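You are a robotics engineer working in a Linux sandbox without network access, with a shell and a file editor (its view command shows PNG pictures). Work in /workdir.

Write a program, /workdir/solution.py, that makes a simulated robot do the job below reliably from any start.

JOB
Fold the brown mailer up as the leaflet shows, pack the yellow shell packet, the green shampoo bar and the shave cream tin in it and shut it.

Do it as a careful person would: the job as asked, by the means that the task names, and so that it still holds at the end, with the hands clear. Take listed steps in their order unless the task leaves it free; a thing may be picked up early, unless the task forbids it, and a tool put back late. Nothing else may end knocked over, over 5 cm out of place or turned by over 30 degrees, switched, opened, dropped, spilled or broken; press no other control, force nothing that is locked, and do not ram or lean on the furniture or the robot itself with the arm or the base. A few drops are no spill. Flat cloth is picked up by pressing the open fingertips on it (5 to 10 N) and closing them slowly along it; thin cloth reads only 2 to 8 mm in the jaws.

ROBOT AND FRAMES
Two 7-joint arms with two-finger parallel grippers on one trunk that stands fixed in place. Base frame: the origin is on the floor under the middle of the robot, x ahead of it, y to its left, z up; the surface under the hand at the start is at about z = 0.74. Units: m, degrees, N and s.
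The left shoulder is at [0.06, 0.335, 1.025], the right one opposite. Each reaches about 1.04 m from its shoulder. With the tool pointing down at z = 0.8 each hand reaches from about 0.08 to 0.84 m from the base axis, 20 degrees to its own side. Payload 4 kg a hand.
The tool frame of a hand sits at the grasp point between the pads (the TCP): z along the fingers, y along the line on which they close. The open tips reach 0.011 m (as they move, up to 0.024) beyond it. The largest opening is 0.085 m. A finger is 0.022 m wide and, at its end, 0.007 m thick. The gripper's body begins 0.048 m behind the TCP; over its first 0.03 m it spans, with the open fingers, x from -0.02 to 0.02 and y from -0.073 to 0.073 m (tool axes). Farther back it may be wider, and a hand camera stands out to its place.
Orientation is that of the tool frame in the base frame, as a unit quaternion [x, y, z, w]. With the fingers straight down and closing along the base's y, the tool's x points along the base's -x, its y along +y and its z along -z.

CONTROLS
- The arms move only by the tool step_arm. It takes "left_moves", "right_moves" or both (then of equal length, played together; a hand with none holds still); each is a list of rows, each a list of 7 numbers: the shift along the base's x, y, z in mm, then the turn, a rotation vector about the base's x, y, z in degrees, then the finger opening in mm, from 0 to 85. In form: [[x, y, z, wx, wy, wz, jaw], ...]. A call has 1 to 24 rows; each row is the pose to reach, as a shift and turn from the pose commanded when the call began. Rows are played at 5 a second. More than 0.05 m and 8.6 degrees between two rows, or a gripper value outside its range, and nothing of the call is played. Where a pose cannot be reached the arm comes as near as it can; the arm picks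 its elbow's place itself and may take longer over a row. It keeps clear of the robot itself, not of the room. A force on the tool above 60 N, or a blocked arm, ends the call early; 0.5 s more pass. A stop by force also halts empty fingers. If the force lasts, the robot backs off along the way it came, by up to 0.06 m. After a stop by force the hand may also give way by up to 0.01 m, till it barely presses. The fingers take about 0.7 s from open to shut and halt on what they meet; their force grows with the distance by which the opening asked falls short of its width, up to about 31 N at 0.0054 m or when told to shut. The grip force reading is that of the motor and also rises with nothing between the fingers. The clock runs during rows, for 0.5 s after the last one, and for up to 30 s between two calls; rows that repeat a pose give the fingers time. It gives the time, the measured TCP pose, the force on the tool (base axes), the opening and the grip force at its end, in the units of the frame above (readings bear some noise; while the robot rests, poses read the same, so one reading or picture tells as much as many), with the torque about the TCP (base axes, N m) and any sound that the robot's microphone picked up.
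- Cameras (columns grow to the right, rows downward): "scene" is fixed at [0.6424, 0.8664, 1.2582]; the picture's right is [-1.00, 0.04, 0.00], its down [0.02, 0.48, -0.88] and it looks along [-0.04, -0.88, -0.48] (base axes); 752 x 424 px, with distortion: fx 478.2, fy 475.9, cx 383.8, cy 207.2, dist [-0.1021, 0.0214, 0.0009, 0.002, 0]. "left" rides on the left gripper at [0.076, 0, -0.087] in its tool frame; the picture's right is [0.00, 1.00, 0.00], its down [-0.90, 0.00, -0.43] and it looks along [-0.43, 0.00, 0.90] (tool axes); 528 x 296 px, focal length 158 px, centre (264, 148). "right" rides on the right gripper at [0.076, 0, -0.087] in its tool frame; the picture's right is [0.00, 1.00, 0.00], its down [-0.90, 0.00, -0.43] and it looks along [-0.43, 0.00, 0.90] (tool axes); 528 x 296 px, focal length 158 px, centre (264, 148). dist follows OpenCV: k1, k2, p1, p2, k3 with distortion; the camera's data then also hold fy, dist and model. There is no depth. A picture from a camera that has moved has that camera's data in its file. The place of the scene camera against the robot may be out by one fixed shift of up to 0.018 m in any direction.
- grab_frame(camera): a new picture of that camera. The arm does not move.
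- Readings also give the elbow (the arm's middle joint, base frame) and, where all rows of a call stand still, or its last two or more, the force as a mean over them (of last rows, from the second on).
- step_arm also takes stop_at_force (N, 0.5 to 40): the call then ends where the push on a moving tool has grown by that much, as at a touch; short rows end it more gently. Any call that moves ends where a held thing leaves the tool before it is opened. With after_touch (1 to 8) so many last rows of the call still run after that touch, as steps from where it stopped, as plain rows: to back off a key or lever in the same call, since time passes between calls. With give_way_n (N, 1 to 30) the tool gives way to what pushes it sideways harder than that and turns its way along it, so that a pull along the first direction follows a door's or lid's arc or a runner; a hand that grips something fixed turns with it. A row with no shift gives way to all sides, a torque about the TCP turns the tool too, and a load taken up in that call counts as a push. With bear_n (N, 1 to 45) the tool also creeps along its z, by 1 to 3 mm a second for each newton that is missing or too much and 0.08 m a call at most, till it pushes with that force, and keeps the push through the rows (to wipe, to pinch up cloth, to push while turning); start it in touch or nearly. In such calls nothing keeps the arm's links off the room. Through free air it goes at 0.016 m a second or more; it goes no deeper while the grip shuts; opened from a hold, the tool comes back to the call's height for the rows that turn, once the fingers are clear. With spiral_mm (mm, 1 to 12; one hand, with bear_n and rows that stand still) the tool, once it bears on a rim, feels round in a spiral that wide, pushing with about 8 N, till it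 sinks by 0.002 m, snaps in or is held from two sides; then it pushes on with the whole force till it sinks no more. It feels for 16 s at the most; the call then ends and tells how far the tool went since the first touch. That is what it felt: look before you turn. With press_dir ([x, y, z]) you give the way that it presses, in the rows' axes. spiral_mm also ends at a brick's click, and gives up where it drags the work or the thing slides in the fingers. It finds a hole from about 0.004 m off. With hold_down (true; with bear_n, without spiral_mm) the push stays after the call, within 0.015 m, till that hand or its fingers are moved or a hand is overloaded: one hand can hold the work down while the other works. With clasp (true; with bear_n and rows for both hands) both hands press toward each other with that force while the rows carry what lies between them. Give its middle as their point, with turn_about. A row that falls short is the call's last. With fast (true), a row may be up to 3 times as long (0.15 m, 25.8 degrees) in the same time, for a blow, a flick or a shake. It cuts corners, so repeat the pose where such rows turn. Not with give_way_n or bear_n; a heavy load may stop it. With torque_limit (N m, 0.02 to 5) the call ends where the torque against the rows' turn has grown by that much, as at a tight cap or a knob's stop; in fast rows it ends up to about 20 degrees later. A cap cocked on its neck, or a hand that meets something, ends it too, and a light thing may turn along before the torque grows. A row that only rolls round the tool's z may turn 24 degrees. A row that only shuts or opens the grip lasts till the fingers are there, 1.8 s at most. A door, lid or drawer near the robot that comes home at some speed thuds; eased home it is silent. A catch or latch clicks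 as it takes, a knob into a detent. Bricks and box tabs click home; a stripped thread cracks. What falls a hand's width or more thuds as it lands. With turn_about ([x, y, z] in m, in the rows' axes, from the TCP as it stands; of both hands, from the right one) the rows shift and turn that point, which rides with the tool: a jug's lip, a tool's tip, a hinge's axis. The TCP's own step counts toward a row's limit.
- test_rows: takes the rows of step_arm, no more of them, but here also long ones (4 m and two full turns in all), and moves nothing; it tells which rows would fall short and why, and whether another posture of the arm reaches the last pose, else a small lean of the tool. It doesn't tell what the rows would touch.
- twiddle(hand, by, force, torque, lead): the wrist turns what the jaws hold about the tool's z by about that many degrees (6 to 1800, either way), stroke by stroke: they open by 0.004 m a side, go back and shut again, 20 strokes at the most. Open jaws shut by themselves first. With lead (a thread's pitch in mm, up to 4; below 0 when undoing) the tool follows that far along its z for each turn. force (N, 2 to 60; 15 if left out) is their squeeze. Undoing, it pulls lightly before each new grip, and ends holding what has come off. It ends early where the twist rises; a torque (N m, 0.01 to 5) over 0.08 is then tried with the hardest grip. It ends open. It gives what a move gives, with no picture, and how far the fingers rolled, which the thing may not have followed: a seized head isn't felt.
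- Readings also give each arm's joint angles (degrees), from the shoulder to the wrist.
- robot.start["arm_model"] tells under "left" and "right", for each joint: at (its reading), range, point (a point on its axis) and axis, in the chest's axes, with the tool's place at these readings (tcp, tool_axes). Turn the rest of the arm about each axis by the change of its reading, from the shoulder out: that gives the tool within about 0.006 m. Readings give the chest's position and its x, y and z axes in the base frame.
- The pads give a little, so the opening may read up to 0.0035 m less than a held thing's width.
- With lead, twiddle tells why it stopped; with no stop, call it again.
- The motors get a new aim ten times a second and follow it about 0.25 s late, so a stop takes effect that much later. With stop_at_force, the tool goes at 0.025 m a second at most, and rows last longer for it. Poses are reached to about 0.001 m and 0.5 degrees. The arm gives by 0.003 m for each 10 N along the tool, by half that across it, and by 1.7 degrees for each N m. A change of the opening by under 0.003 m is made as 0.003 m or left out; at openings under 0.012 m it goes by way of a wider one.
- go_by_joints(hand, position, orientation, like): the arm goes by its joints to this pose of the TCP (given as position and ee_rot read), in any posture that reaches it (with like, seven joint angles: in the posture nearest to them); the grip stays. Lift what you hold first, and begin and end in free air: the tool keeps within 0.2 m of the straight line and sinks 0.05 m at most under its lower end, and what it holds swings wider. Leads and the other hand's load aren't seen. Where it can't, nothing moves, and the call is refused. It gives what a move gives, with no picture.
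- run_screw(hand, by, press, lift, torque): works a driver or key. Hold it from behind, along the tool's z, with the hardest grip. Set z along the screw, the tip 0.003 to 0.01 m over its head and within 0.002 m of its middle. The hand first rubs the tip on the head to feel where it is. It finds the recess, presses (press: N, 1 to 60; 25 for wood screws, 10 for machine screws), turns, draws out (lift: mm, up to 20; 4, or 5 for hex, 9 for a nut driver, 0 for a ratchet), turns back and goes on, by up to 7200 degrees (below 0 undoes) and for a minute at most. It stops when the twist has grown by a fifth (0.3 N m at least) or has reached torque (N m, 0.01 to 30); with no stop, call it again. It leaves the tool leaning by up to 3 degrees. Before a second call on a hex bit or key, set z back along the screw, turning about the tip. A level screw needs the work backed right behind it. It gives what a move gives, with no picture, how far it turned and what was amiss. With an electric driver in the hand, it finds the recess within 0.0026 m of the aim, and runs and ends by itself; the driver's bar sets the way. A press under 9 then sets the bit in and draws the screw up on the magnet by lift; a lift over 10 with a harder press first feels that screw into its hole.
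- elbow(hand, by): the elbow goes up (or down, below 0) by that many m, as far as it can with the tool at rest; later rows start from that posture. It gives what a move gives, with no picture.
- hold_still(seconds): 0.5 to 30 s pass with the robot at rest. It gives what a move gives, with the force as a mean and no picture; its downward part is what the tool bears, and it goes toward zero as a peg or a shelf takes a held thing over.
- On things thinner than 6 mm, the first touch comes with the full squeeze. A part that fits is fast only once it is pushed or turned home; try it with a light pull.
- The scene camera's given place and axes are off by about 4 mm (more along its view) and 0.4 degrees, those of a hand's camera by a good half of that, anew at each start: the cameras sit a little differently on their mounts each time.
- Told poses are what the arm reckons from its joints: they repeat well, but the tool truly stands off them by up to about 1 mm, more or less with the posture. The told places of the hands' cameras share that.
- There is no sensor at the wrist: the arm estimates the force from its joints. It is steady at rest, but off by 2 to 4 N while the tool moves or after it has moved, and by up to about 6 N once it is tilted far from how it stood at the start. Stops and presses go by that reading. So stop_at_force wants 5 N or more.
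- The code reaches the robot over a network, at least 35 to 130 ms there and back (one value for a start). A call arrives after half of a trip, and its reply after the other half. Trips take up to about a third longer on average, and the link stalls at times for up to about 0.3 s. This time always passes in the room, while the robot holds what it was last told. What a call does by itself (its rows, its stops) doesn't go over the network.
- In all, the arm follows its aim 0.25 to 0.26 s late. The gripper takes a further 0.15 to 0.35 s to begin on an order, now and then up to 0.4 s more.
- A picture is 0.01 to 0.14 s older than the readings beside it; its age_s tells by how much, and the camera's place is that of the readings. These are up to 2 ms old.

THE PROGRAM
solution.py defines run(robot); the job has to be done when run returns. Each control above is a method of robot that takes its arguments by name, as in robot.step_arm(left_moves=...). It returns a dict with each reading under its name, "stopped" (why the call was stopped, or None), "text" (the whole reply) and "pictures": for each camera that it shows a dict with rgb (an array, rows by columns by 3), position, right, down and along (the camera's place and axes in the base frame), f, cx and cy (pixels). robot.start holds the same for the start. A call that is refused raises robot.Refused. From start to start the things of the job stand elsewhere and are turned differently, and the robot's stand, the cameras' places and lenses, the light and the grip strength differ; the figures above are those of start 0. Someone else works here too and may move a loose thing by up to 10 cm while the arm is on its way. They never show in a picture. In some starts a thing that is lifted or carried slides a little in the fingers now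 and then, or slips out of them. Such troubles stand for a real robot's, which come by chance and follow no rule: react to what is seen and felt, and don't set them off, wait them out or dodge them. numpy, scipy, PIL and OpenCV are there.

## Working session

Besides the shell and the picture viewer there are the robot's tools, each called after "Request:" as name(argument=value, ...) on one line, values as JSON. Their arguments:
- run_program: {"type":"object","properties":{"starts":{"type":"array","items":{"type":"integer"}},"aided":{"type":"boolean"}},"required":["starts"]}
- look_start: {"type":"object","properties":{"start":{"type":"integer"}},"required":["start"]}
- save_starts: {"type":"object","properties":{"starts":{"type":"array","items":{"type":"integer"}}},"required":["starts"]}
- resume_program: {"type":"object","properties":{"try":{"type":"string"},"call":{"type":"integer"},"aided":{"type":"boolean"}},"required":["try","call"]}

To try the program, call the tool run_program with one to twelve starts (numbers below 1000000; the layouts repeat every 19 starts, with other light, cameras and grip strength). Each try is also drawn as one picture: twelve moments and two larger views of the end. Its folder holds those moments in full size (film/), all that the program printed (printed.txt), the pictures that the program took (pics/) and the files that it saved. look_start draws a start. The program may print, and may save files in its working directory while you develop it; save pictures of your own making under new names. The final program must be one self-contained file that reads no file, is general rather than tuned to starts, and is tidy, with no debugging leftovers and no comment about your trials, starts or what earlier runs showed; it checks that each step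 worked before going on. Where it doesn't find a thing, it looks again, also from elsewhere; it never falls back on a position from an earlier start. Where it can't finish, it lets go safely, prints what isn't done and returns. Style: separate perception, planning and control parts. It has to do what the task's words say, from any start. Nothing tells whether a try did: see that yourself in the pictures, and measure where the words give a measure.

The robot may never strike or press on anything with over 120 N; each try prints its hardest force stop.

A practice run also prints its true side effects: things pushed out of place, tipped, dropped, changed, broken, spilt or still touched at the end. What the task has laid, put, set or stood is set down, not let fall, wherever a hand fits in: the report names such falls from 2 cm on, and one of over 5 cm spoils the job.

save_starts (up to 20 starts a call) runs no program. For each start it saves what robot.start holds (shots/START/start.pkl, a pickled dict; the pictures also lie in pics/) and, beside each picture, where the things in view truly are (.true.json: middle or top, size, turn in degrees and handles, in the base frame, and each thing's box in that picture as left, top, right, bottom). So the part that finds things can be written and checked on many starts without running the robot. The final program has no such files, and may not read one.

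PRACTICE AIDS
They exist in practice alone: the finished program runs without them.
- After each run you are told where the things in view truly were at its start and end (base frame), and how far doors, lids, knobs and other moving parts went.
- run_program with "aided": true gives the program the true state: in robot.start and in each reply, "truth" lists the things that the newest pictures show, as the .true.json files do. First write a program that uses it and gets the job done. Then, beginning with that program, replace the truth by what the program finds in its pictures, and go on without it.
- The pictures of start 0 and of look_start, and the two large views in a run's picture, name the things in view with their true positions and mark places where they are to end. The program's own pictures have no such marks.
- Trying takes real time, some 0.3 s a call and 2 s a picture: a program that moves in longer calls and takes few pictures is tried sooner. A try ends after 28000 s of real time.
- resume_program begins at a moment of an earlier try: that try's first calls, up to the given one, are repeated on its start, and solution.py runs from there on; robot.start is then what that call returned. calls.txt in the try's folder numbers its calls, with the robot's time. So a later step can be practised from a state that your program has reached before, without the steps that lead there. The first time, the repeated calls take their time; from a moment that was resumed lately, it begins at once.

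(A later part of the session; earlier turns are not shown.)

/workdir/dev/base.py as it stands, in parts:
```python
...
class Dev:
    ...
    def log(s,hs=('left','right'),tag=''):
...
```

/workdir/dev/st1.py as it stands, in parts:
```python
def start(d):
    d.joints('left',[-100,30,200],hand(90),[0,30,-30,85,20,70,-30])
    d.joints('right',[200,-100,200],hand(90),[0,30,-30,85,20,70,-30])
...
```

```bash
cd /workdir; cat runs/031*/printed.txt | tr -s ' ' | cut -c1-170 | head -42
```

```text
#1 92s l: tip[-0.3 15.8 44.5] F[0.6 5. 8.9] w0 box[0. -1.] -90.0/0 B138 LID1 RBE-3 F88 RFE-23 LBE-3
#2 97s l: tip[-0.5 8.2 34.1] F[-1.8 3.4 25.9] w0 box[0. -1.] -90.0/0 B151 LID-1 F82 RBE-35 LBE-35 RFE-23
#3 101s l: tip[-0.3 3.3 23.8] F[-2.4 1.6 28.7] w0 box[0. -1.] -90.0/0 B162 LID-19 F77 LBE-76 RBE-76 RFE-23
#4 105s l: tip[-0.3 3.2 23.4] F[-2.5 1.5 29.2] w0 box[0. -1.] -90.0/0 B162 LID-20 F76 LBE-78 RBE-78 RFE-23
#5 106s l: tip[-1.4 80.3 50.9] F[-0.8 -1.4 -0.6] w0 box[0. -1.] -90.0/0 B98 LID-6 RBE-43 LBE-43 RFE-23
#7 114s elbow l: tip[-164.3 -20.3 82.9] F[-1.8 -1. 0.8] w0 box[-0.2 -1.] -90.0/0 RBE-43 LFE-23 RFE-23 LBE-43
#9 119s elbow l: tip[-40.7 -100.1 64.9] F[-2.7 -0.7 0.] w0 box[-0.1 -1.] -90.0/0 F77 LFE-23 RBE-43 RFE-23 LID-6
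#10 120s l: tip[-19.9 -103.2 42.8] F[-1.7 -0.9 -0.7] w0 box[-0.1 -1.] -90.0/0 F77 LFE-23 RBE-43 RFE-23 B98 LID-6
#11 121s l: tip[-20.4 -50.2 55.8] F[-3.2 -1.4 1.7] w0 box[-0.1 -1.] -90.0/0 F110 LFE-23 RBE-43 RFE-23 LID-6 B98
#12 122s l: tip[-20.2 -18.4 36.5] F[-0.7 -4.1 7.8] w0 box[-0.1 -0.3] -90.2/0 F147 B98 LFE-25 RFE-25 LID-6 RBE-43 LBE-43
#13 126s l: tip[-20.2 -11.6 23.1] F[-4.4 -8.2 22.5] w0 box[-0.1 -0.3] -90.2/0 F162 LFE-75 B98 RBE-43 RFE-75 LID-6 LBE-43
#14 131s l: tip[-20.1 -11.5 22.3] F[-5. -9.1 26.9] w0 box[-0.1 -0.3] -90.2/0 F163 LFE-79 B98 RBE-43 LID-6 RFE-79 LBE-43
#15 135s l: tip[-20.1 -11.4 22.3] F[-5.1 -9. 27.3] w0 box[-0.1 -0.3] -90.2/0 F163 LFE-79 B98 RBE-43 LID-6 RFE-79 LBE-43
#16 137s l: tip[-23.4 -84.4 56.] F[-2.8 -0.6 1.4] w0 box[-0.1 -0.3] -90.2/0 F98 LFE-45 RBE-43 RFE-45 LID-6 B98
#17 140s l: tip[-203.6 40.8 58.1] F[-1.2 -1.6 0.8] w0 box[0. -0.4] -90.2/0 RBE-43 LBE-43 RFE-45
ears
#19 144s l: tip[-77.4 33.4 16.1] F[-4.2 -2.1 0.7] w0 box[0.8 -2.8] -89.5/0 LBE143 LT1 B85 RBE-43 LFE-45
#20 148s wait3 box[0.8 -2.8] -89.5/0 LBE142 LT1 B84 RBE-43 LFE-45
#21 150s l: tip[-178. 34.1 30.7] F[-3.7 -1.8 1.] w0 box[0.8 -2.8] -89.5/0 LT1 LBE80 RBE-43 RFE-45 LFE-45
#23 155s elbow l: tip[-125.5 -108.8 22.5] F[-2.7 -1. 0.1] w0 box[0. 0.] -89.5/0 LFE-45 RBE-43 LT1 RFE-45 F97 LBE80
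#25 158s l: tip[-77.7 -33.2 16.7] F[-5.6 -0.7 0.2] w0 box[0.8 4.6] -90.6/0 LFE147 LBE80 LT1 F85 RBE-43 RFE-45
#26 162s wait3 box[0.8 4.6] -90.6/0 LFE147 LBE80 LT1 F84 RBE-43 RFE-45
#27 164s l: tip[-179.4 -34.4 31.1] F[-1.6 -0.9 1.3] w0 box[0.8 4.2] -90.6/0 LT1 LFE83 RBE-43 LBE80 RFE-45
#29 172s elbow l: tip[-80. -15.8 100.4] F[0.5 0.7 1.] w14 box[0. -0.1] -90.5/0 LFE83 LBE80 RBE-43 LID-6 F83 RFE-45
#30 174s l: tip[-47.9 -5.6 12.8] F[0. -0.8 -0.6] w14 box[0. 0.] -90.6/0 LFE83 LBE80 F83 B84 RBE-43 RFE-45 LT1
#32 178s l: tip[-48.1 -4.4 2.4] F[-2.2 -5.2 29.2] w14 box[0. 0.] -90.6/0 LFE83 LBE80 F83 B84 RBE-43 LT1 RFE-45
#33 179s l: tip[-48.1 -4.3 2.3] F[-0.8 -2. 29.8] w14 box[0. 0.] -90.6/0 LFE83 LBE80 F83 B84 RBE-43 LT1 RFE-45
#35 187s elbow r: tip[211.2 -11.3 55.5] F[0.9 -1.3 -1.8] w17 box[0.2 -1.4] -91.5/0 LFE83 LBE80 F83 B84 LT1 RFE-45 LID-6
#37 190s elbow r: tip[211.5 -4.5 43.8] F[-0.6 -0.1 -1.8] w0 box[0.2 -1.4] -91.5/0 LFE83 LBE80 F83 B84 LT1 RBE-43 RFE-45
#39 193s elbow r: tip[211.4 15.7 36.8] F[-1.4 -1. -1.7] w0 box[0.2 -1.4] -91.5/0 LFE83 LBE80 F83 B84 LT1 RBE-43 LID-6
#40 194s r: tip[211.4 25.6 33.8] F[-1.1 -0.7 -2.8] w0 box[0.2 -1.4] -91.5/0 LFE83 LBE80 F83 B84 RBE-43 LT1 LID-6
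#43 199s r: tip[75.9 32.7 15.9] F[0.1 -1.9 -1.3] w0 box[-0.1 -0.6] -91.7/0 RBE140 LFE83 LBE80 F83 B87 RFE-45
#44 203s wait3 box[-0.1 -0.6] -91.7/0 RBE138 LFE83 LBE80 F83 B87 RFE-45
#46 205s elbow r: tip[85.9 29.4 15.3] F[-0.6 -1.6 -1.5] w0 box[-0.1 -0.2] -91.9/0 RBE120 LFE83 LBE80 F83 B84 RFE-45
#47 207s r: tip[177.6 31.8 30.7] F[-1. -1.4 -1.8] w0 box[-0.2 -0.2] -91.9/0 LFE83 LBE80 F83 B84 RBE79 LT1
#49 212s r: tip[76.8 -33.3 15.9] F[1. -1.5 -1.1] w0 box[-0.6 1.] -91.5/0 RFE140 LFE83 LBE80 RBE79 F90 B84 LT1
#50 215s wait3 box[-0.6 1.] -91.5/0 RFE139 LFE83 LBE80 RBE79 F89 B84 LT1
#51 218s r: tip[179.3 -33.1 30.4] F[-0.8 -2.4 -0.1] w0 box[-0.6 1.] -91.5/0 LFE83 LBE80 F87 B84 RFE78 RBE79 LT1
chain
#53 222s r: tip[257.2 -2. -0.2] F[7.7 -2.7 0.6] w15 box[0. 0.] -91.5/0 LFE83 LBE80 F87 B84 LT1 LID-7
#54 225s r: tip[256.1 -2.1 4.4] F[9.7 -3.7 -0.2] w15 box[-0.3 -0.] -91.5/0 RI3 LFE83 LBE80 F87 B84 RT3 LT1 LID-7
#55 228s r: tip[256.2 1.3 4.3] F[9.8 -3.2 3.2] w15 box[-0.3 -0.2] -91.4/0 RI4 LFE83 LBE80 F87 B84 RT4 LT1 LID-7
```

```bash
mkdir -p /workdir/src; cd /workdir; cat > src/10_geometry.py <<'EOF'
"""Fold the brown mailer, pack the three goods in it and shut it.

Lengths are in mm and angles in degrees. The mailer's own frame has its origin on the table under
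the middle of the floor panel, x toward the right side wall, y toward the lid and z up.

Parts: geometry and models, perception, planning, control, and the job that ties them together.
"""
from collections import namedtuple
import re

import cv2
import numpy as np
from scipy.spatial.transform import Rotation

# ======================================================================================
# Geometry and models
# ======================================================================================

X, Y, Z = np.eye(3)
TABLE = 740.0
SIDE = {-1: 'left', 1: 'right'}
END = {-1: 'front', 1: 'back'}


def vec(*values):
    return np.array(values, float)


def unit(v):
    return np.asarray(v, float) / np.linalg.norm(v)


def cos_sin(angle):
    return np.cos(np.radians(angle)), np.sin(np.radians(angle))


def heading(azimuth):
    return vec(*cos_sin(azimuth), 0)


def azimuth_of(v):
    return np.degrees(np.arctan2(v[1], v[0]))


def wrap(angle, period=360.0):
    return (angle + period / 2) % period - period / 2


def rot(axis, angle):
    x, y, z = unit(axis)
    c, s = cos_sin(angle)
    k = np.array([[0, -z, y], [z, 0, -x], [-y, x, 0]])
    return np.eye(3) + s * k + (1 - c) * k @ k


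def turn_between(start, end):
    """Rotation vector in degrees that takes the axes start to the axes end."""
    return Rotation.from_matrix(end @ start.T).as_rotvec(degrees=True)


def turned(rotation_vector):
    return Rotation.from_rotvec(rotation_vector, degrees=True).as_matrix()


def rectangle(x0, x1, y0, y1):
    return [(x0, y0), (x1, y0), (x1, y1), (x0, y1)]


def round_outline(radius, corners=20):
    return [radius * vec(*cos_sin(a)) for a in np.arange(corners) * 360 / corners]


def rim_points(outline, spacing):
    """Points along a counter-clockwise outline, and the outline's direction at each."""
    points, directions = [], []
    for a, b in zip(outline, np.roll(outline, -1, 0)):
        count = max(1, round(np.linalg.norm(b - a) / spacing))
        points += [a + (b - a) * (i + 0.5) / count for i in range(count)]
        directions += [unit(b - a)] * count
    return np.array(points), np.array(directions)


class Slab:
    """A flat piece of some thickness, which may hang on a hinge of its parent piece."""

    def __init__(self, outline, thickness, parent=None, hinge=(0, 0), axis=X):
        outline = np.array(outline, float)
        if cv2.contourArea(outline.astype(np.float32), True) < 0:
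            outline = outline[::-1]
        self.outline, self.thickness = outline, thickness
        self.parent, self.hinge, self.axis = parent, vec(*hinge, thickness / 2), axis
        heights = (0, thickness)
        self.corners = np.array([(x, y, z) for z in heights for x, y in outline])
        points, directions = rim_points(outline, 5.0)
        self.samples = np.array([(x, y, z) for z in heights for x, y in points])
        self.along = np.array([(x, y, 0) for _ in heights for x, y in directions])
        self.outward = np.cross(self.along, Z)


class Body:
    """Hinged slabs at some place. Its state holds x, y, z, yaw, pitch and each hinge's angle."""

    def __init__(self, slabs, colour, **state):
        self.slabs, self.colour = slabs, colour
        self.state = dict.fromkeys(['x', 'y', 'yaw', 'pitch', *slabs], 0.0)
        self.state.update({'z': TABLE, **state})

    @property
    def origin(self):
        return vec(self.state['x'], self.state['y'], self.state['z'])

    @property
    def axes(self):
        return rot(Z, self.state['yaw']) @ rot(Y, self.state['pitch'])

    def copy(self, changes=()):
        return Body(self.slabs, self.colour, **{**self.state, **dict(changes)})

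    def to_base(self, points):
        return np.asarray(points, float) @ self.axes.T + self.origin

    def to_own(self, points):
        return (np.asarray(points, float) - self.origin) @ self.axes

    def frames(self):
        """Each slab's axes and origin in the base frame."""
        frames = {None: (self.axes, self.origin)}
        for name, slab in self.slabs.items():
            axes, origin = frames[slab.parent]
            if self.state[name]:
                fold = rot(slab.axis, self.state[name])
                axes, origin = axes @ fold, origin + axes @ (slab.hinge - fold @ slab.hinge)
            frames[name] = (axes, origin)
        return frames

    def corners(self):
        frames = self.frames()
        return [slab.corners @ frames[name][0].T + frames[name][1] for name, slab in self.slabs.items()]


CARD = 3.0
FLOOR_X, FLOOR_Y = 98.3, 59.0
WALL = 71.0
EAR_X = 95.0
STRIP = 7.0
CHAIN_END = 245.5
LID, LID_X = 114.6, 87.0
TUCK_X = 83.0


def mailer_panels():
    """The die-cut blank, with the hinge of each panel."""
    def mirrored(points, sx, sy=1):
        return [(sx * x, sy * y) for x, y in points]

    def symmetric(points):
        return points + mirrored(points, -1)[::-1]

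    top, roll, lid_end = FLOOR_Y + WALL, FLOOR_X + WALL, FLOOR_Y + WALL + LID
    front = symmetric([(EAR_X, -FLOOR_Y), (EAR_X, -top), (10, -top), (7, 7 - top), (2, 10 - top)])
    tuck = symmetric([(TUCK_X, lid_end), (TUCK_X, 290), (77, 304), (64, 309)])
    ear = [(EAR_X, 61.5), (146, 61.5), (150, 65), (150, 112), (125, 126), (EAR_X, 127.5)]
    inner = [(roll + STRIP, -55.5), (CHAIN_END, -53), (CHAIN_END, -43), (248, -41), (248, -21), (CHAIN_END, -19)]
    inner += mirrored(inner, 1, -1)[::-1]
    wing = [(LID_X, 131), (100, 134), (120, 145), (135, 160), (150, 180), (150, 216), (LID_X, 238)]
    panels = {
        'floor': Slab(rectangle(-FLOOR_X, FLOOR_X, -FLOOR_Y, FLOOR_Y), CARD),
        'front': Slab(front, CARD, 'floor', (0, -FLOOR_Y), -X),
        'back': Slab(rectangle(-EAR_X, EAR_X, FLOOR_Y, top), CARD, 'floor', (0, FLOOR_Y), X),
        'lid': Slab(rectangle(-LID_X, LID_X, top, lid_end), CARD, 'back', (0, top), X),
        'tuck': Slab(tuck, CARD, 'lid', (0, lid_end), X)}
    for sx, side in SIDE.items():
        def hung(outline, parent, x, sy=1):
            return Slab(mirrored(outline, sx, sy), CARD, parent, (sx * x, 0), -sx * Y)
        for sy, end in END.items():
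            panels[f'{side} {end} ear'] = hung(ear, end, EAR_X, sy)
        panels[f'{side} wall'] = hung(rectangle(FLOOR_X, roll, -60, 60), 'floor', FLOOR_X)
        panels[f'{side} strip'] = hung(rectangle(roll, roll + STRIP, -56, 56), f'{side} wall', roll)
        panels[f'{side} inner wall'] = hung(inner, f'{side} strip', roll + STRIP)
        panels[f'{side} wing'] = hung(wing, 'lid', LID_X)
    return panels


Good = namedtuple('Good', 'name colour outline width height round')
GOODS = (Good('yellow shell packet', 'yellow', rectangle(-50, 50, -26, 26), 52, 17, False),
         Good('green shampoo bar', 'green', rectangle(-37.5, 37.5, -22.5, 22.5), 45, 16, False),
         Good('shave cream tin', 'white', round_outline(27), 54, 16, True))
BOARD = Slab(rectangle(-70, 70, -125, 125), 8.0)

PAD_HALF, PAD, FINGER = 11.0, 7.0, 14.5


def tip_beyond_tcp(jaw):
    """How far the fingertips stand beyond the TCP; they swing on 57.5 mm links."""
    return np.sqrt(57.5 ** 2 - (jaw / 2 - 5.7) ** 2) - 33.0

EOF
cat > src/20_perception.py <<'EOF'

# ======================================================================================
# Perception
# ======================================================================================

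MOUNT = tuple(f'mount {axis}' for axis in ('x', 'y', 'z', 'rx', 'ry', 'rz'))


def ramp(value, low, high):
    return np.clip((value - low) / (high - low), 0, 1)


class Camera:
    """What is learnt about one camera: its colour cast and how far it sits off its told place."""

    def __init__(self, picture):
        rgb = picture['rgb'].reshape(-1, 3).astype(float)
        rgb = rgb[(rgb.min(1) > 90) & (rgb.max(1) < 245)]
        chroma = np.log(rgb[:, :2] / rgb[:, 1:])
        grey = np.median(chroma[np.abs(chroma).sum(1) < 0.3], axis=0)
        for radius in (0.08, 0.05, 0.03):
            grey = np.median(chroma[np.linalg.norm(chroma - grey, axis=1) < radius], axis=0)
        self.gain = np.exp([-grey[0], 0, grey[1]]).astype(np.float32)
        self.state = dict.fromkeys(MOUNT, 0.0)


class View:
    """One picture: its projection, and maps of how far each pixel has each colour of interest."""

    NEAR = 15.0

    def __init__(self, picture, camera, blockers=()):
        self.camera = camera
        self.position = 1000 * np.asarray(picture['position'])
        self.told_axes = np.column_stack([picture[k] for k in ('right', 'down', 'along')])
        self.focal = vec(picture['f'], picture.get('fy', picture['f']))
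        self.centre = vec(picture['cx'], picture['cy']) - 0.5
        self.distortion = picture.get('dist')
        self.height, self.width = picture['rgb'].shape[:2]
        self.remount()
        rgb = cv2.GaussianBlur(picture['rgb'].astype(np.float32), (0, 0), 0.6) * camera.gain + 6
        red, green, blue = rgb.transpose(2, 0, 1)
        warm, yellow = np.log(red / green), np.log(green / blue)
        tan = yellow + 0.5 * warm
        plain = (np.abs(warm) < 0.07) & (np.abs(yellow) < 0.1)
        grey = np.percentile(green[plain], 75) if plain.any() else 160.0
        hidden = ((green < 0.47 * max(grey, 140)) & (tan < 0.13)).astype(np.uint8)
        for centre, radius in blockers:
            depth = self.to_camera(centre)[2]
            if depth > radius / 2:
                edge = centre + radius * unit(np.cross(centre - self.position, self.axes[:, 1]))
                middle, rim = self.project([centre, edge])
                if np.abs([middle, rim]).max() < 5000:
                    cv2.circle(hidden, tuple(map(int, middle)), int(np.linalg.norm(rim - middle)), 1, -1)
        self.known = cv2.dilate(hidden, np.ones((3, 3), np.uint8)) == 0
        self.light = green / grey
        self.shade = {
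            'card': np.minimum(tan, 0.45) / 0.3 * ramp(warm, 0.0, 0.05),
            'yellow': ramp(yellow - warm, 0.08, 0.5) * ramp(warm, -0.06, 0.0),
            'green': ramp(-warm, 0.0, 0.2) * ramp(yellow - warm, 0.1, 0.3),
            'white': ramp(self.light, 0.9, 1.4) * ramp(np.hypot(warm, yellow), 0.2, 0.1),
            'board': ramp(self.light, 0.85, 0.6) * ramp(warm, 0.03, 0.1)}
        self._votes = {}

    def remount(self):
        mount = vec(*self.camera.state.values())
        self.origin = self.position + self.told_axes @ mount[:3]
        self.axes = self.told_axes @ turned(mount[3:])

    def to_camera(self, points):
        return (np.asarray(points, float) - self.origin) @ self.axes

    def to_pixels(self, points):
        flat = points[..., :2] / np.maximum(points[..., 2:], 1.0)
        if self.distortion is not None:
            k1, k2 = self.distortion[:2]
            square = np.minimum((flat ** 2).sum(-1, keepdims=True), 1.5)
            flat = flat * (1 + k1 * square + k2 * square ** 2)
        return flat * self.focal + self.centre

    def project(self, points):
        return self.to_pixels(self.to_camera(points))

    def read(self, image, pixels):
        """Values of an image at pixels (rows of points), 0 outside it."""
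        return cv2.remap(image.astype(np.float32), pixels.astype(np.float32), None, cv2.INTER_LINEAR)

    def in_front(self, polygon):
        """The part of a polygon in camera coordinates that lies before the lens."""
        kept = []
        for a, b in zip(polygon, np.roll(polygon, -1, 0)):
            if a[2] >= self.NEAR:
                kept.append(a)
            if (a[2] >= self.NEAR) != (b[2] >= self.NEAR):
                kept.append(a + (b - a) * (self.NEAR - a[2]) / (b[2] - a[2]))
        return np.array(kept).reshape(-1, 3)

    def silhouette(self, body, scale):
        """The body's mask in this picture, enlarged by scale."""
        mask = np.zeros((int(self.height * scale), int(self.width * scale)), np.uint8)
        for corners in body.corners():
            points = self.to_camera(corners)
            count = len(points) // 2
            faces = [points[:count], points[count:]]
            if scale > 1 or len(body.slabs) == 1:
                faces += [points[[i, (i + 1) % count, count + (i + 1) % count, count + i]] for i in range(count)]
            for face in faces:
                if face[:, 2].min() < self.NEAR:
                    face = self.in_front(face)
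                if len(face):
                    pixels = (self.to_pixels(face) + 0.5) * scale - 0.5
                    cv2.fillPoly(mask, [np.round(pixels * 8).astype(np.int32)], 1, shift=3)
        return mask

    def votes(self, colour, scale):
        """Per pixel: 1 for that colour, -1 for any other, 0 where the robot hides the scene."""
        if (colour, scale) not in self._votes:
            votes = (2 * ramp(self.shade[colour], 0.45, 0.75) - 1) * self.known
            size = (int(self.width * scale), int(self.height * scale))
            self._votes[colour, scale] = cv2.resize(votes.astype(np.float32), size, interpolation=cv2.INTER_AREA)
        return self._votes[colour, scale]


def coverage(body, views, scale=0.5):
    """Pixels of the body's colour inside its silhouettes, less those of other colours."""
    return sum(float(view.votes(body.colour, scale)[view.silhouette(body, scale) > 0].sum())
               for view in views) / scale ** 2


def climb(body, views, steps, rounds=4, scale=0.25):
    """Pattern search for the best coverage over the named parts of the state."""
    best = coverage(body, views, scale)
    for level in range(rounds):
        improved = True
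        while improved:
            improved = False
            for name, step in steps.items():
                for sign in (1, -1):
                    trial = body.copy({name: body.state[name] + sign * step / 2 ** level})
                    score = coverage(trial, views, scale)
                    if score > best + 1:
                        body, best, improved = trial, score, True
    return best, body


def scan(body, views, name, values):
    """The value of one hinge that explains the pictures best."""
    return max(values, key=lambda value: coverage(body.copy({name: value}), views))


class Outline:
    """Points of a body that lie on its silhouette in one view, matched to the picture's edges."""

    def __init__(self, body, view, search):
        self.view = view
        slabs = body.slabs.values()
        self.slab = np.concatenate([[i] * len(slab.samples) for i, slab in enumerate(slabs)])
        self.local = np.vstack([slab.samples for slab in slabs])
        along, outward = (np.vstack([getattr(slab, k) for slab in slabs]) for k in ('along', 'outward'))
        points = self.placed(body)
        pixels = view.project(points)
        tangent = view.project(self.placed(body, along)) - pixels
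        length = np.linalg.norm(tangent, axis=1, keepdims=True)
        normal = tangent[:, ::-1] * (1, -1) / np.maximum(length, 1e-6)
        normal *= np.sign(((view.project(self.placed(body, outward)) - pixels) * normal).sum(1, keepdims=True))
        keep = (view.to_camera(points)[:, 2] > 2 * view.NEAR) & (length[:, 0] > 0.15)

        def across(offsets):
            return pixels[:, None] + normal[:, None] * np.asarray(offsets, float)[:, None]
        filled = view.read(view.silhouette(body, 3), (across([-3, -1.5, 0.6, 2, 4]) + 0.5) * 3 - 0.5)
        keep &= (filled[:, :2].min(1) > 0.9) & (filled[:, 2:].max(1) < 0.3)
        keep &= view.read(view.known, across([-3, -1, 1, 3])).min(1) > 0.99

        offsets = np.arange(-search - 2, search + 2.25, 0.5)
        profile = view.read(view.shade[body.colour], across(offsets))
        profile[view.read(view.known, across(offsets)) < 0.99] = np.nan
        windows = np.lib.stride_tricks.sliding_window_view(profile, 9, axis=1)
        inside, outside = windows[..., :4].mean(2), windows[..., 5:].mean(2)
        drop = np.nan_to_num((inside - outside) * (inside > 0.55))
        best = np.clip((drop * (1 - 0.3 * np.abs(offsets[4:-4]) / search)).argmax(1), 1, drop.shape[1] - 2)
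        before, peak, after = (drop[np.arange(len(best)), best + i] for i in (-1, 0, 1))
        shift = np.clip(0.5 * (before - after) / np.minimum(before - 2 * peak + after, -1e-6), -1, 1)
        self.slab, self.local, self.normal = self.slab[keep], self.local[keep], normal[keep]
        self.found = (peak > 0.22)[keep]
        self.target = (pixels + normal * (offsets[best + 4] + 0.5 * shift)[:, None])[keep]

    def placed(self, body, shift=0.0):
        frames = list(body.frames().values())[1:]
        axes, origins = (np.array([frame[i] for frame in frames])[self.slab] for i in (0, 1))
        return np.einsum('nij,nj->ni', axes, self.local + shift) + origins

    def misfit(self, body):
        self.view.remount()
        return ((self.view.project(self.placed(body)) - self.target) * self.normal).sum(1)


Fit = namedtuple('Fit', 'body agreement count spread')


def refine(body, views, spreads, cameras=(), searches=(7, 5, 3, 2)):
    """Fits the named parts of the body's state, and the cameras' mounts, to the silhouette edges.

    spreads says how far each part may be off. The result tells what share of the expected edge
    points the pictures confirm, how many these are and how well each part is determined.
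    """
    body = body.copy()
    free = [(body.state, name, spread, body.state[name]) for name, spread in spreads.items()]
    for camera in cameras:
        free += [(camera.state, name, spread, 0.0) for name, spread in zip(MOUNT, (2.5, 2.5, 3, 0.3, 0.3, 0.3))]
    stiffness = np.diag([entry[2] ** -2.0 for entry in free])
    for search in searches:
        outlines = [Outline(body, view, search) for view in views]
        found = np.concatenate([outline.found for outline in outlines])

        def misfit():
            return np.concatenate([outline.misfit(body) for outline in outlines])
        error, slopes = misfit(), []
        for state, name, _, _ in free:
            state[name] += 0.05
            slopes.append((misfit() - error) / 0.05)
            state[name] -= 0.05
        slopes = np.array(slopes).T
        drift = vec(*(state[name] - prior for state, name, _, prior in free))
        step = np.zeros(len(free))
        for width in search * vec(1, 0.6, 0.4, 0.3, 0.25):
            weight = found / (1 + ((error + slopes @ step) / width) ** 2) ** 2 / 1.5
            information = slopes.T @ (slopes * weight[:, None]) + stiffness
            step = -np.linalg.solve(information, slopes.T @ (weight * error) + stiffness @ drift)
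        for (state, name, _, _), change in zip(free, step):
            state[name] += change
        error = misfit()
    confirmed = int((found & (np.abs(error) < 1.3)).sum())
    spread = dict(zip(spreads, np.sqrt(np.diag(np.linalg.inv(information)))))
    return Fit(body, confirmed / max(len(found), 1), confirmed, spread)


class Plan:
    """The pictures laid out on a level plane, as seen from above."""

    CELL = 3.0
    LOW, HIGH = vec(100, -650), vec(950, 700)

    def __init__(self, views, height):
        xs, ys = (np.arange(low, high, self.CELL) for low, high in zip(self.LOW, self.HIGH))
        self.points = np.stack([*np.meshgrid(xs, ys, indexing='ij'), np.full((len(xs), len(ys)), height)], -1)
        self.seen = []
        for view in views:
            local = view.to_camera(self.points)
            pixels = view.to_pixels(local)
            weight = view.read(view.known, pixels) * (local[..., 2] > view.NEAR)
            self.seen.append((view, pixels, weight * (300 / np.linalg.norm(local, axis=-1)) ** 4))

    def mean(self, image_of):
        """The mean of a map over the views that show each cell, the nearest counting most."""
        total = sum(weight for _, _, weight in self.seen)
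        return sum(weight * view.read(image_of(view), pixels)
                   for view, pixels, weight in self.seen) / np.maximum(total, 1e-6)

    def place(self, index):
        return self.LOW + self.CELL * np.asarray(index, float)

    def match(self, votes, body, yaws):
        """The flat body at the place and yaw at which it collects the most votes."""
        outlines = [slab.outline for slab in body.slabs.values()]
        half = int(np.linalg.norm(np.vstack(outlines), axis=1).max() / self.CELL) + 2
        padded = np.pad(votes.astype(np.float32), half)
        best = (-np.inf,)
        for yaw in yaws:
            stamp = np.zeros((2 * half + 1,) * 2, np.float32)
            for outline in outlines:
                cells = (outline @ rot(Z, yaw)[:2, :2].T / self.CELL + half)[:, ::-1]
                cv2.fillPoly(stamp, [np.round(cells).astype(np.int32)], 1.0)
            score = cv2.matchTemplate(padded, stamp, cv2.TM_CCORR) / stamp.sum()
            index = np.unravel_index(score.argmax(), score.shape)
            best = max(best, (float(score[index]), *self.place(index), yaw))
        return best[0], body.copy(zip(('x', 'y', 'yaw'), best[1:]))


PLACE = {'x': 15, 'y': 15, 'yaw': 8}


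def find_blank(views):
    plan = Plan(views, TABLE + CARD)
    votes = plan.mean(lambda view: view.votes('card', 1))
    score, blank = plan.match(votes, Body(mailer_panels(), 'card'), range(-180, 180, 4))
    fit = refine(blank, views, PLACE)
    return fit.body if score > 0.4 and fit.agreement > 0.4 else None

EOF
cat > dev/t_blank.py <<'EOF'
import pickle,json,time,numpy as np
exec(open('/workdir/src/10_geometry.py').read()+open('/workdir/src/20_perception.py').read())
np.set_printoptions(precision=2,suppress=True,linewidth=220)
def truthpose(T):
    CEN={'front wall':(0,-94.5),'back wall':(0,94.5),'lid':(0,187.3),'left outer wall':(-133.8,0),'right outer wall':(133.8,0),'left wall top':(-172.7,0),'right wall top':(172.7,0)}
    A=[[0,0]]; B=[T['brown mailer']['centre'][:2]]
    for k,v in CEN.items():
        if 'brown mailer '+k in T: A.append(v); B.append(T['brown mailer '+k]['centre'][:2])
    A=np.array(A,float); B=np.array(B)*1000
    a=(A-A.mean(0))@[1,1j]; b=(B-B.mean(0))@[1,1j]; y=np.angle((b*a.conj()).sum()); o=B.mean(0)@[1,1j]-(A.mean(0)@[1,1j])*np.exp(1j*y)
    return np.array([o.real,o.imag,np.degrees(y)])
def load(s):
    d=pickle.load(open(f'/workdir/shots/{s}/start.pkl','rb')); T={}
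    for c in ('scene','left','right'): T.update({t['name']:t for t in json.load(open(f'/workdir/shots/{s}/pics/000_{c}.true.json'))['things']})
    return d,T
if __name__=='__main__':
  for s in range(19):
    d,T=load(s); tp=truthpose(T); t0=time.time()
    V=[View(d['pictures'][c],Camera(d['pictures'][c])) for c in ('left','right')]
    b=find_blank(V); t1=time.time()
    f=refine(b,V[:1],PLACE); e=np.array([f.body.state[k] for k in ('x','y','yaw')])-tp
    g=refine(f.body,V,PLACE,[v.camera for v in V]); e2=np.array([g.body.state[k] for k in ('x','y','yaw')])-tp
    print(s,tp,e,f'{f.agreement:.2f} {f.count}',e2,f'{g.agreement:.2f}',vec(*V[0].camera.state.values()),f'{t1-t0:.1f}s {time.time()-t1:.1f}s')
EOF
python3 dev/t_blank.py
```

```text
0 [490.67 155.58 -87.74] [-2.11  2.55 -0.45] 0.99 416 [-1.74  0.61 -0.29] 0.99 [-1.12 -0.34  1.82  0.01 -0.03 -0.16] 0.7s 0.2s
1 [418.34 198.16 -69.69] [2.08 2.91 0.13] 1.00 535 [-0.7   0.1   0.11] 1.00 [-1.42 -1.28 -1.21  0.15 -0.16 -0.04] 0.7s 0.2s
2 [530.29  45.43 -66.81] [ 5.2  -1.31  0.31] 0.99 410 [ 0.78 -0.95 -0.1 ] 0.99 [ 0.75 -1.02 -3.6   0.32 -0.1   0.22] 0.7s 0.2s
3 [ 434.96   73.01 -132.98] [-0.14  0.37 -0.14] 0.99 489 [2.63 2.83 0.12] 1.00 [ 0.39  0.48  0.59 -0.31  0.28 -0.13] 0.7s 0.2s
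4 [362.01 244.76 -85.67] [-2.03  1.12 -0.06] 0.91 367 [-0.24  0.76  0.05] 1.00 [-0.22  0.27  3.42 -0.09  0.03 -0.14] 0.7s 0.2s
5 [594.22 189.37 -35.23] [ 1.05 -0.55 -0.14] 0.99 463 [ 0.63  0.02 -0.06] 0.99 [ 0.71 -0.74 -1.24 -0.11 -0.03 -0.1 ] 0.7s 0.2s
6 [ 435.92  177.72 -111.47] [-0.73  1.05 -0.05] 0.97 433 [ 1.38 -0.29 -0.08] 1.00 [-0.15  0.18  3.03 -0.17 -0.18 -0.06] 0.7s 0.2s
7 [561.6  131.45 -17.62] [0.08 2.35 0.09] 0.99 534 [-1.67  3.59  0.11] 0.99 [ 1.53 -2.16  2.19  0.02 -0.02  0.01] 0.7s 0.2s
8 [450.15 199.13 -58.75] [-0.16 -2.56 -0.23] 1.00 514 [ 0.1  -0.71 -0.26] 1.00 [ 1.2  -0.18  0.09 -0.06  0.06  0.07] 0.6s 0.2s
9 [407.96 309.39 -58.12] [1.21 2.64 0.15] 1.00 437 [-0.71  1.2  -0.01] 1.00 [-0.91 -0.24 -1.02  0.15 -0.11  0.1 ] 0.7s 0.2s
10 [443.61 262.58 -92.77] [ 5.46 -0.54  0.06] 0.76 368 [ 2.21  1.79 -0.07] 1.00 [ 0.09  0.95 -7.45  0.12 -0.    0.01] 0.7s 0.2s
11 [ 427.92  174.75 -109.14] [-2.42 -1.43  0.17] 1.00 395 [-0.56  0.22  0.03] 1.00 [ 2.07 -0.37  0.83 -0.27 -0.1   0.06] 0.7s 0.2s
12 [478.2  144.28 -90.39] [-3.51  2.62  0.05] 1.00 509 [-2.18  1.39  0.14] 1.00 [-0.25  0.11 -1.03 -0.22 -0.09 -0.08] 0.6s 0.2s
13 [409.4  265.8  -99.72] [ 0.75 -1.09 -0.12] 1.00 472 [ 1.83  1.5  -0.24] 1.00 [ 1.33  0.7  -0.35 -0.06  0.08  0.16] 0.7s 0.2s
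14 [470.79 112.2  -68.37] [-0.05  0.21  0.06] 0.93 438 [ 0.29  2.47 -0.02] 0.99 [ 2.09  1.7  -2.36  0.01 -0.09  0.02] 0.6s 0.2s
15 [456.3  246.95 -69.49] [-2.31 -0.08  0.05] 0.86 471 [-1.58  1.81  0.02] 1.00 [ 1.59 -1.47  4.33  0.08  0.06  0.16] 0.7s 0.2s
16 [507.16  48.26 -20.52] [-4.09 -2.86 -0.48] 1.00 414 [ 0.25  0.49 -0.18] 1.00 [ 1.67  1.76  0.25 -0.29  0.28 -0.15] 0.7s 0.2s
17 [447.09 290.23 -80.02] [ 1.71  2.1  -0.24] 1.00 539 [ 1.94  2.61 -0.17] 1.00 [ 0.4   0.72  1.39  0.13  0.03 -0.07] 0.7s 0.2s
18 [ 442.05  299.8  -102.84] [ 1.08 -1.26  0.21] 0.99 334 [ 0.77 -1.82 -0.01] 1.00 [ 0.51 -0.43  0.49 -0.05 -0.27  0.15] 0.6s 0.2s
```

```bash
cd /workdir; cat >> src/20_perception.py <<'EOF'

def find_board(views):
    """The goods board; the goods on it count as part of it."""
    plan = Plan(views, TABLE + BOARD.thickness)
    votes = plan.mean(lambda view: 2 * np.max([view.shade[c] for c in ('board', 'yellow', 'green')], 0) - view.known)
    votes[plan.points[..., 0] < find_table_edge(views) + 10] = -1
    score, board = plan.match(votes, Body({'board': BOARD}, 'board'), range(-90, 90, 4))
    return board if score > 0.3 else None


def find_table_edge(views):
    """The x at which the dark floor gives way to the table top."""
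    plan = Plan(views, TABLE)
    light = plan.mean(lambda view: np.minimum(view.light, 1.0))
    card = plan.mean(lambda view: view.votes('card', 1)) > 0
    step = (light[4:] - light[:-4]) * (light[:-4] > 0.05) * ~card[4:]
    ahead = plan.points[2:-2, 0, 0]
    return ahead[np.argmax(np.clip(step, 0, 0.3)[:, np.abs(plan.points[0, :, 1]) < 400].sum(1) * (ahead < 480))]


def good_body(good, **state):
    return Body({'good': Slab(good.outline, good.height)}, good.colour, **state)


def find_good(good, views, floor, allowed):
    """A good that lies flat at the height floor, in a cell that allowed(points) accepts."""
    plan = Plan(views, floor + good.height)
    votes = plan.mean(lambda view: view.votes(good.colour, 1))
    votes[~allowed(plan.points)] = -1
    score, body = plan.match(votes, good_body(good, z=floor), [0] if good.round else range(-90, 90, 6))
    fit = refine(body, views, {'x': 10, 'y': 10, 'yaw': 0.01 if good.round else 10}, searches=(5, 3, 2))
    return fit.body if score > 0.3 and fit.agreement > 0.5 and fit.count >= 10 else None

EOF
cat > dev/t_goods.py <<'EOF'
from t_blank import *
res={}
for s in range(19):
    d,T=load(s); t0=time.time()
    V=[View(d['pictures'][c],Camera(d['pictures'][c])) for c in ('left','right')]
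    b=find_blank(V); g=refine(b,V,PLACE,[v.camera for v in V]); b=g.body
    o=Outline(b,V[0],2); e=o.misfit(b)
    scale=np.linalg.norm(V[0].project(o.placed(b,np.array([1,0,0.])))-V[0].project(o.placed(b)),axis=1)
    for p,ee,f,sc in zip(o.local,e,o.found,scale):
        if f and abs(ee)<1.5: res.setdefault((abs(p[0]),p[1]),[]).append(-ee/sc)
    edge=find_table_edge(V); bd=find_board(V); out=[s,edge]
    def err(b,n,per):
        if b is None: return None
        t=T.get(n)
        return t and np.r_[b.origin[:2]-np.array(t['centre'][:2])*1000,wrap(b.state['yaw']-t['yaw'],per)].round(1)
    out.append(err(bd,'brown goods board',180))
    for gd in GOODS: out.append(err(find_good(gd,V,748,lambda P:np.linalg.norm((P-bd.origin)[...,:2],axis=-1)<160),gd.name,.01 if gd.round else 180))
    print(*out,f'{time.time()-t0:.1f}')
K=sorted(res,key=lambda k:(round(k[1]/1),k[0]))
print(' '.join(f'({k[0]:.0f},{k[1]:.0f}){np.mean(res[k]):+.1f}' for k in K if len(res[k])>4))
EOF
cd dev; python3 t_goods.py
```

```text
0 364.0 [185. 977. -19.] None None None 1.2
1 265.0 [-1. -1.  2.] [-1.5 -0.1 -0.4] [ 1.4  0.  -1.2] None 1.2
2 313.0 [210. 949.  18.] None None None 1.2
3 220.0 [ 2.  2. -2.] [ 3.7  1.3 -0.1] [ 1.9  0.9 -0.7] None 1.2Traceback (most recent call last):
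  File "/workdir/dev/t_goods.py", line 17, in <module>
    for gd in GOODS: out.append(err(find_good(gd,V,748,lambda P:np.linalg.norm((P-bd.origin)[...,:2],axis=-1)<160),gd.name,.01 if gd.round else 180))
                                    ~~~~~~~~~^^^^^^^^^^^^^^^^^^^^^^^^^^^^^^^^^^^^^^^^^^^^^^^^^^^^^^^^^^^^^^^^^^^^^
  File "<string>", line 513, in find_good
  File "/workdir/dev/t_goods.py", line 17, in <lambda>
    for gd in GOODS: out.append(err(find_good(gd,V,748,lambda P:np.linalg.norm((P-bd.origin)[...,:2],axis=-1)<160),gd.name,.01 if gd.round else 180))
                                                                                  ^^^^^^^^^
AttributeError: 'NoneType' object has no attribute 'origin'
```

```bash
cd /workdir; cat > dev/t_maps.py <<'EOF'
from t_blank import *
import sys
rows=[]
for s in map(int,sys.argv[1:]):
    d,T=load(s); V=[View(d['pictures'][c],Camera(d['pictures'][c])) for c in ('left','right')]
    v=V[1]; rgb=d['pictures']['right']['rgb']
    a=np.dstack([v.shade['card'].clip(0,1),v.shade['green'],v.shade['yellow']])*255
    b=np.dstack([v.shade['board'],v.shade['white'],~v.known])*255
    rows.append(np.hstack([rgb,a,b]).astype(np.uint8))
cv2.imwrite('/workdir/tmp/a.png',np.vstack(rows)[...,::-1])
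EOF
cd dev; python3 t_maps.py 0 2 4 11
```

```text
(no output)
```

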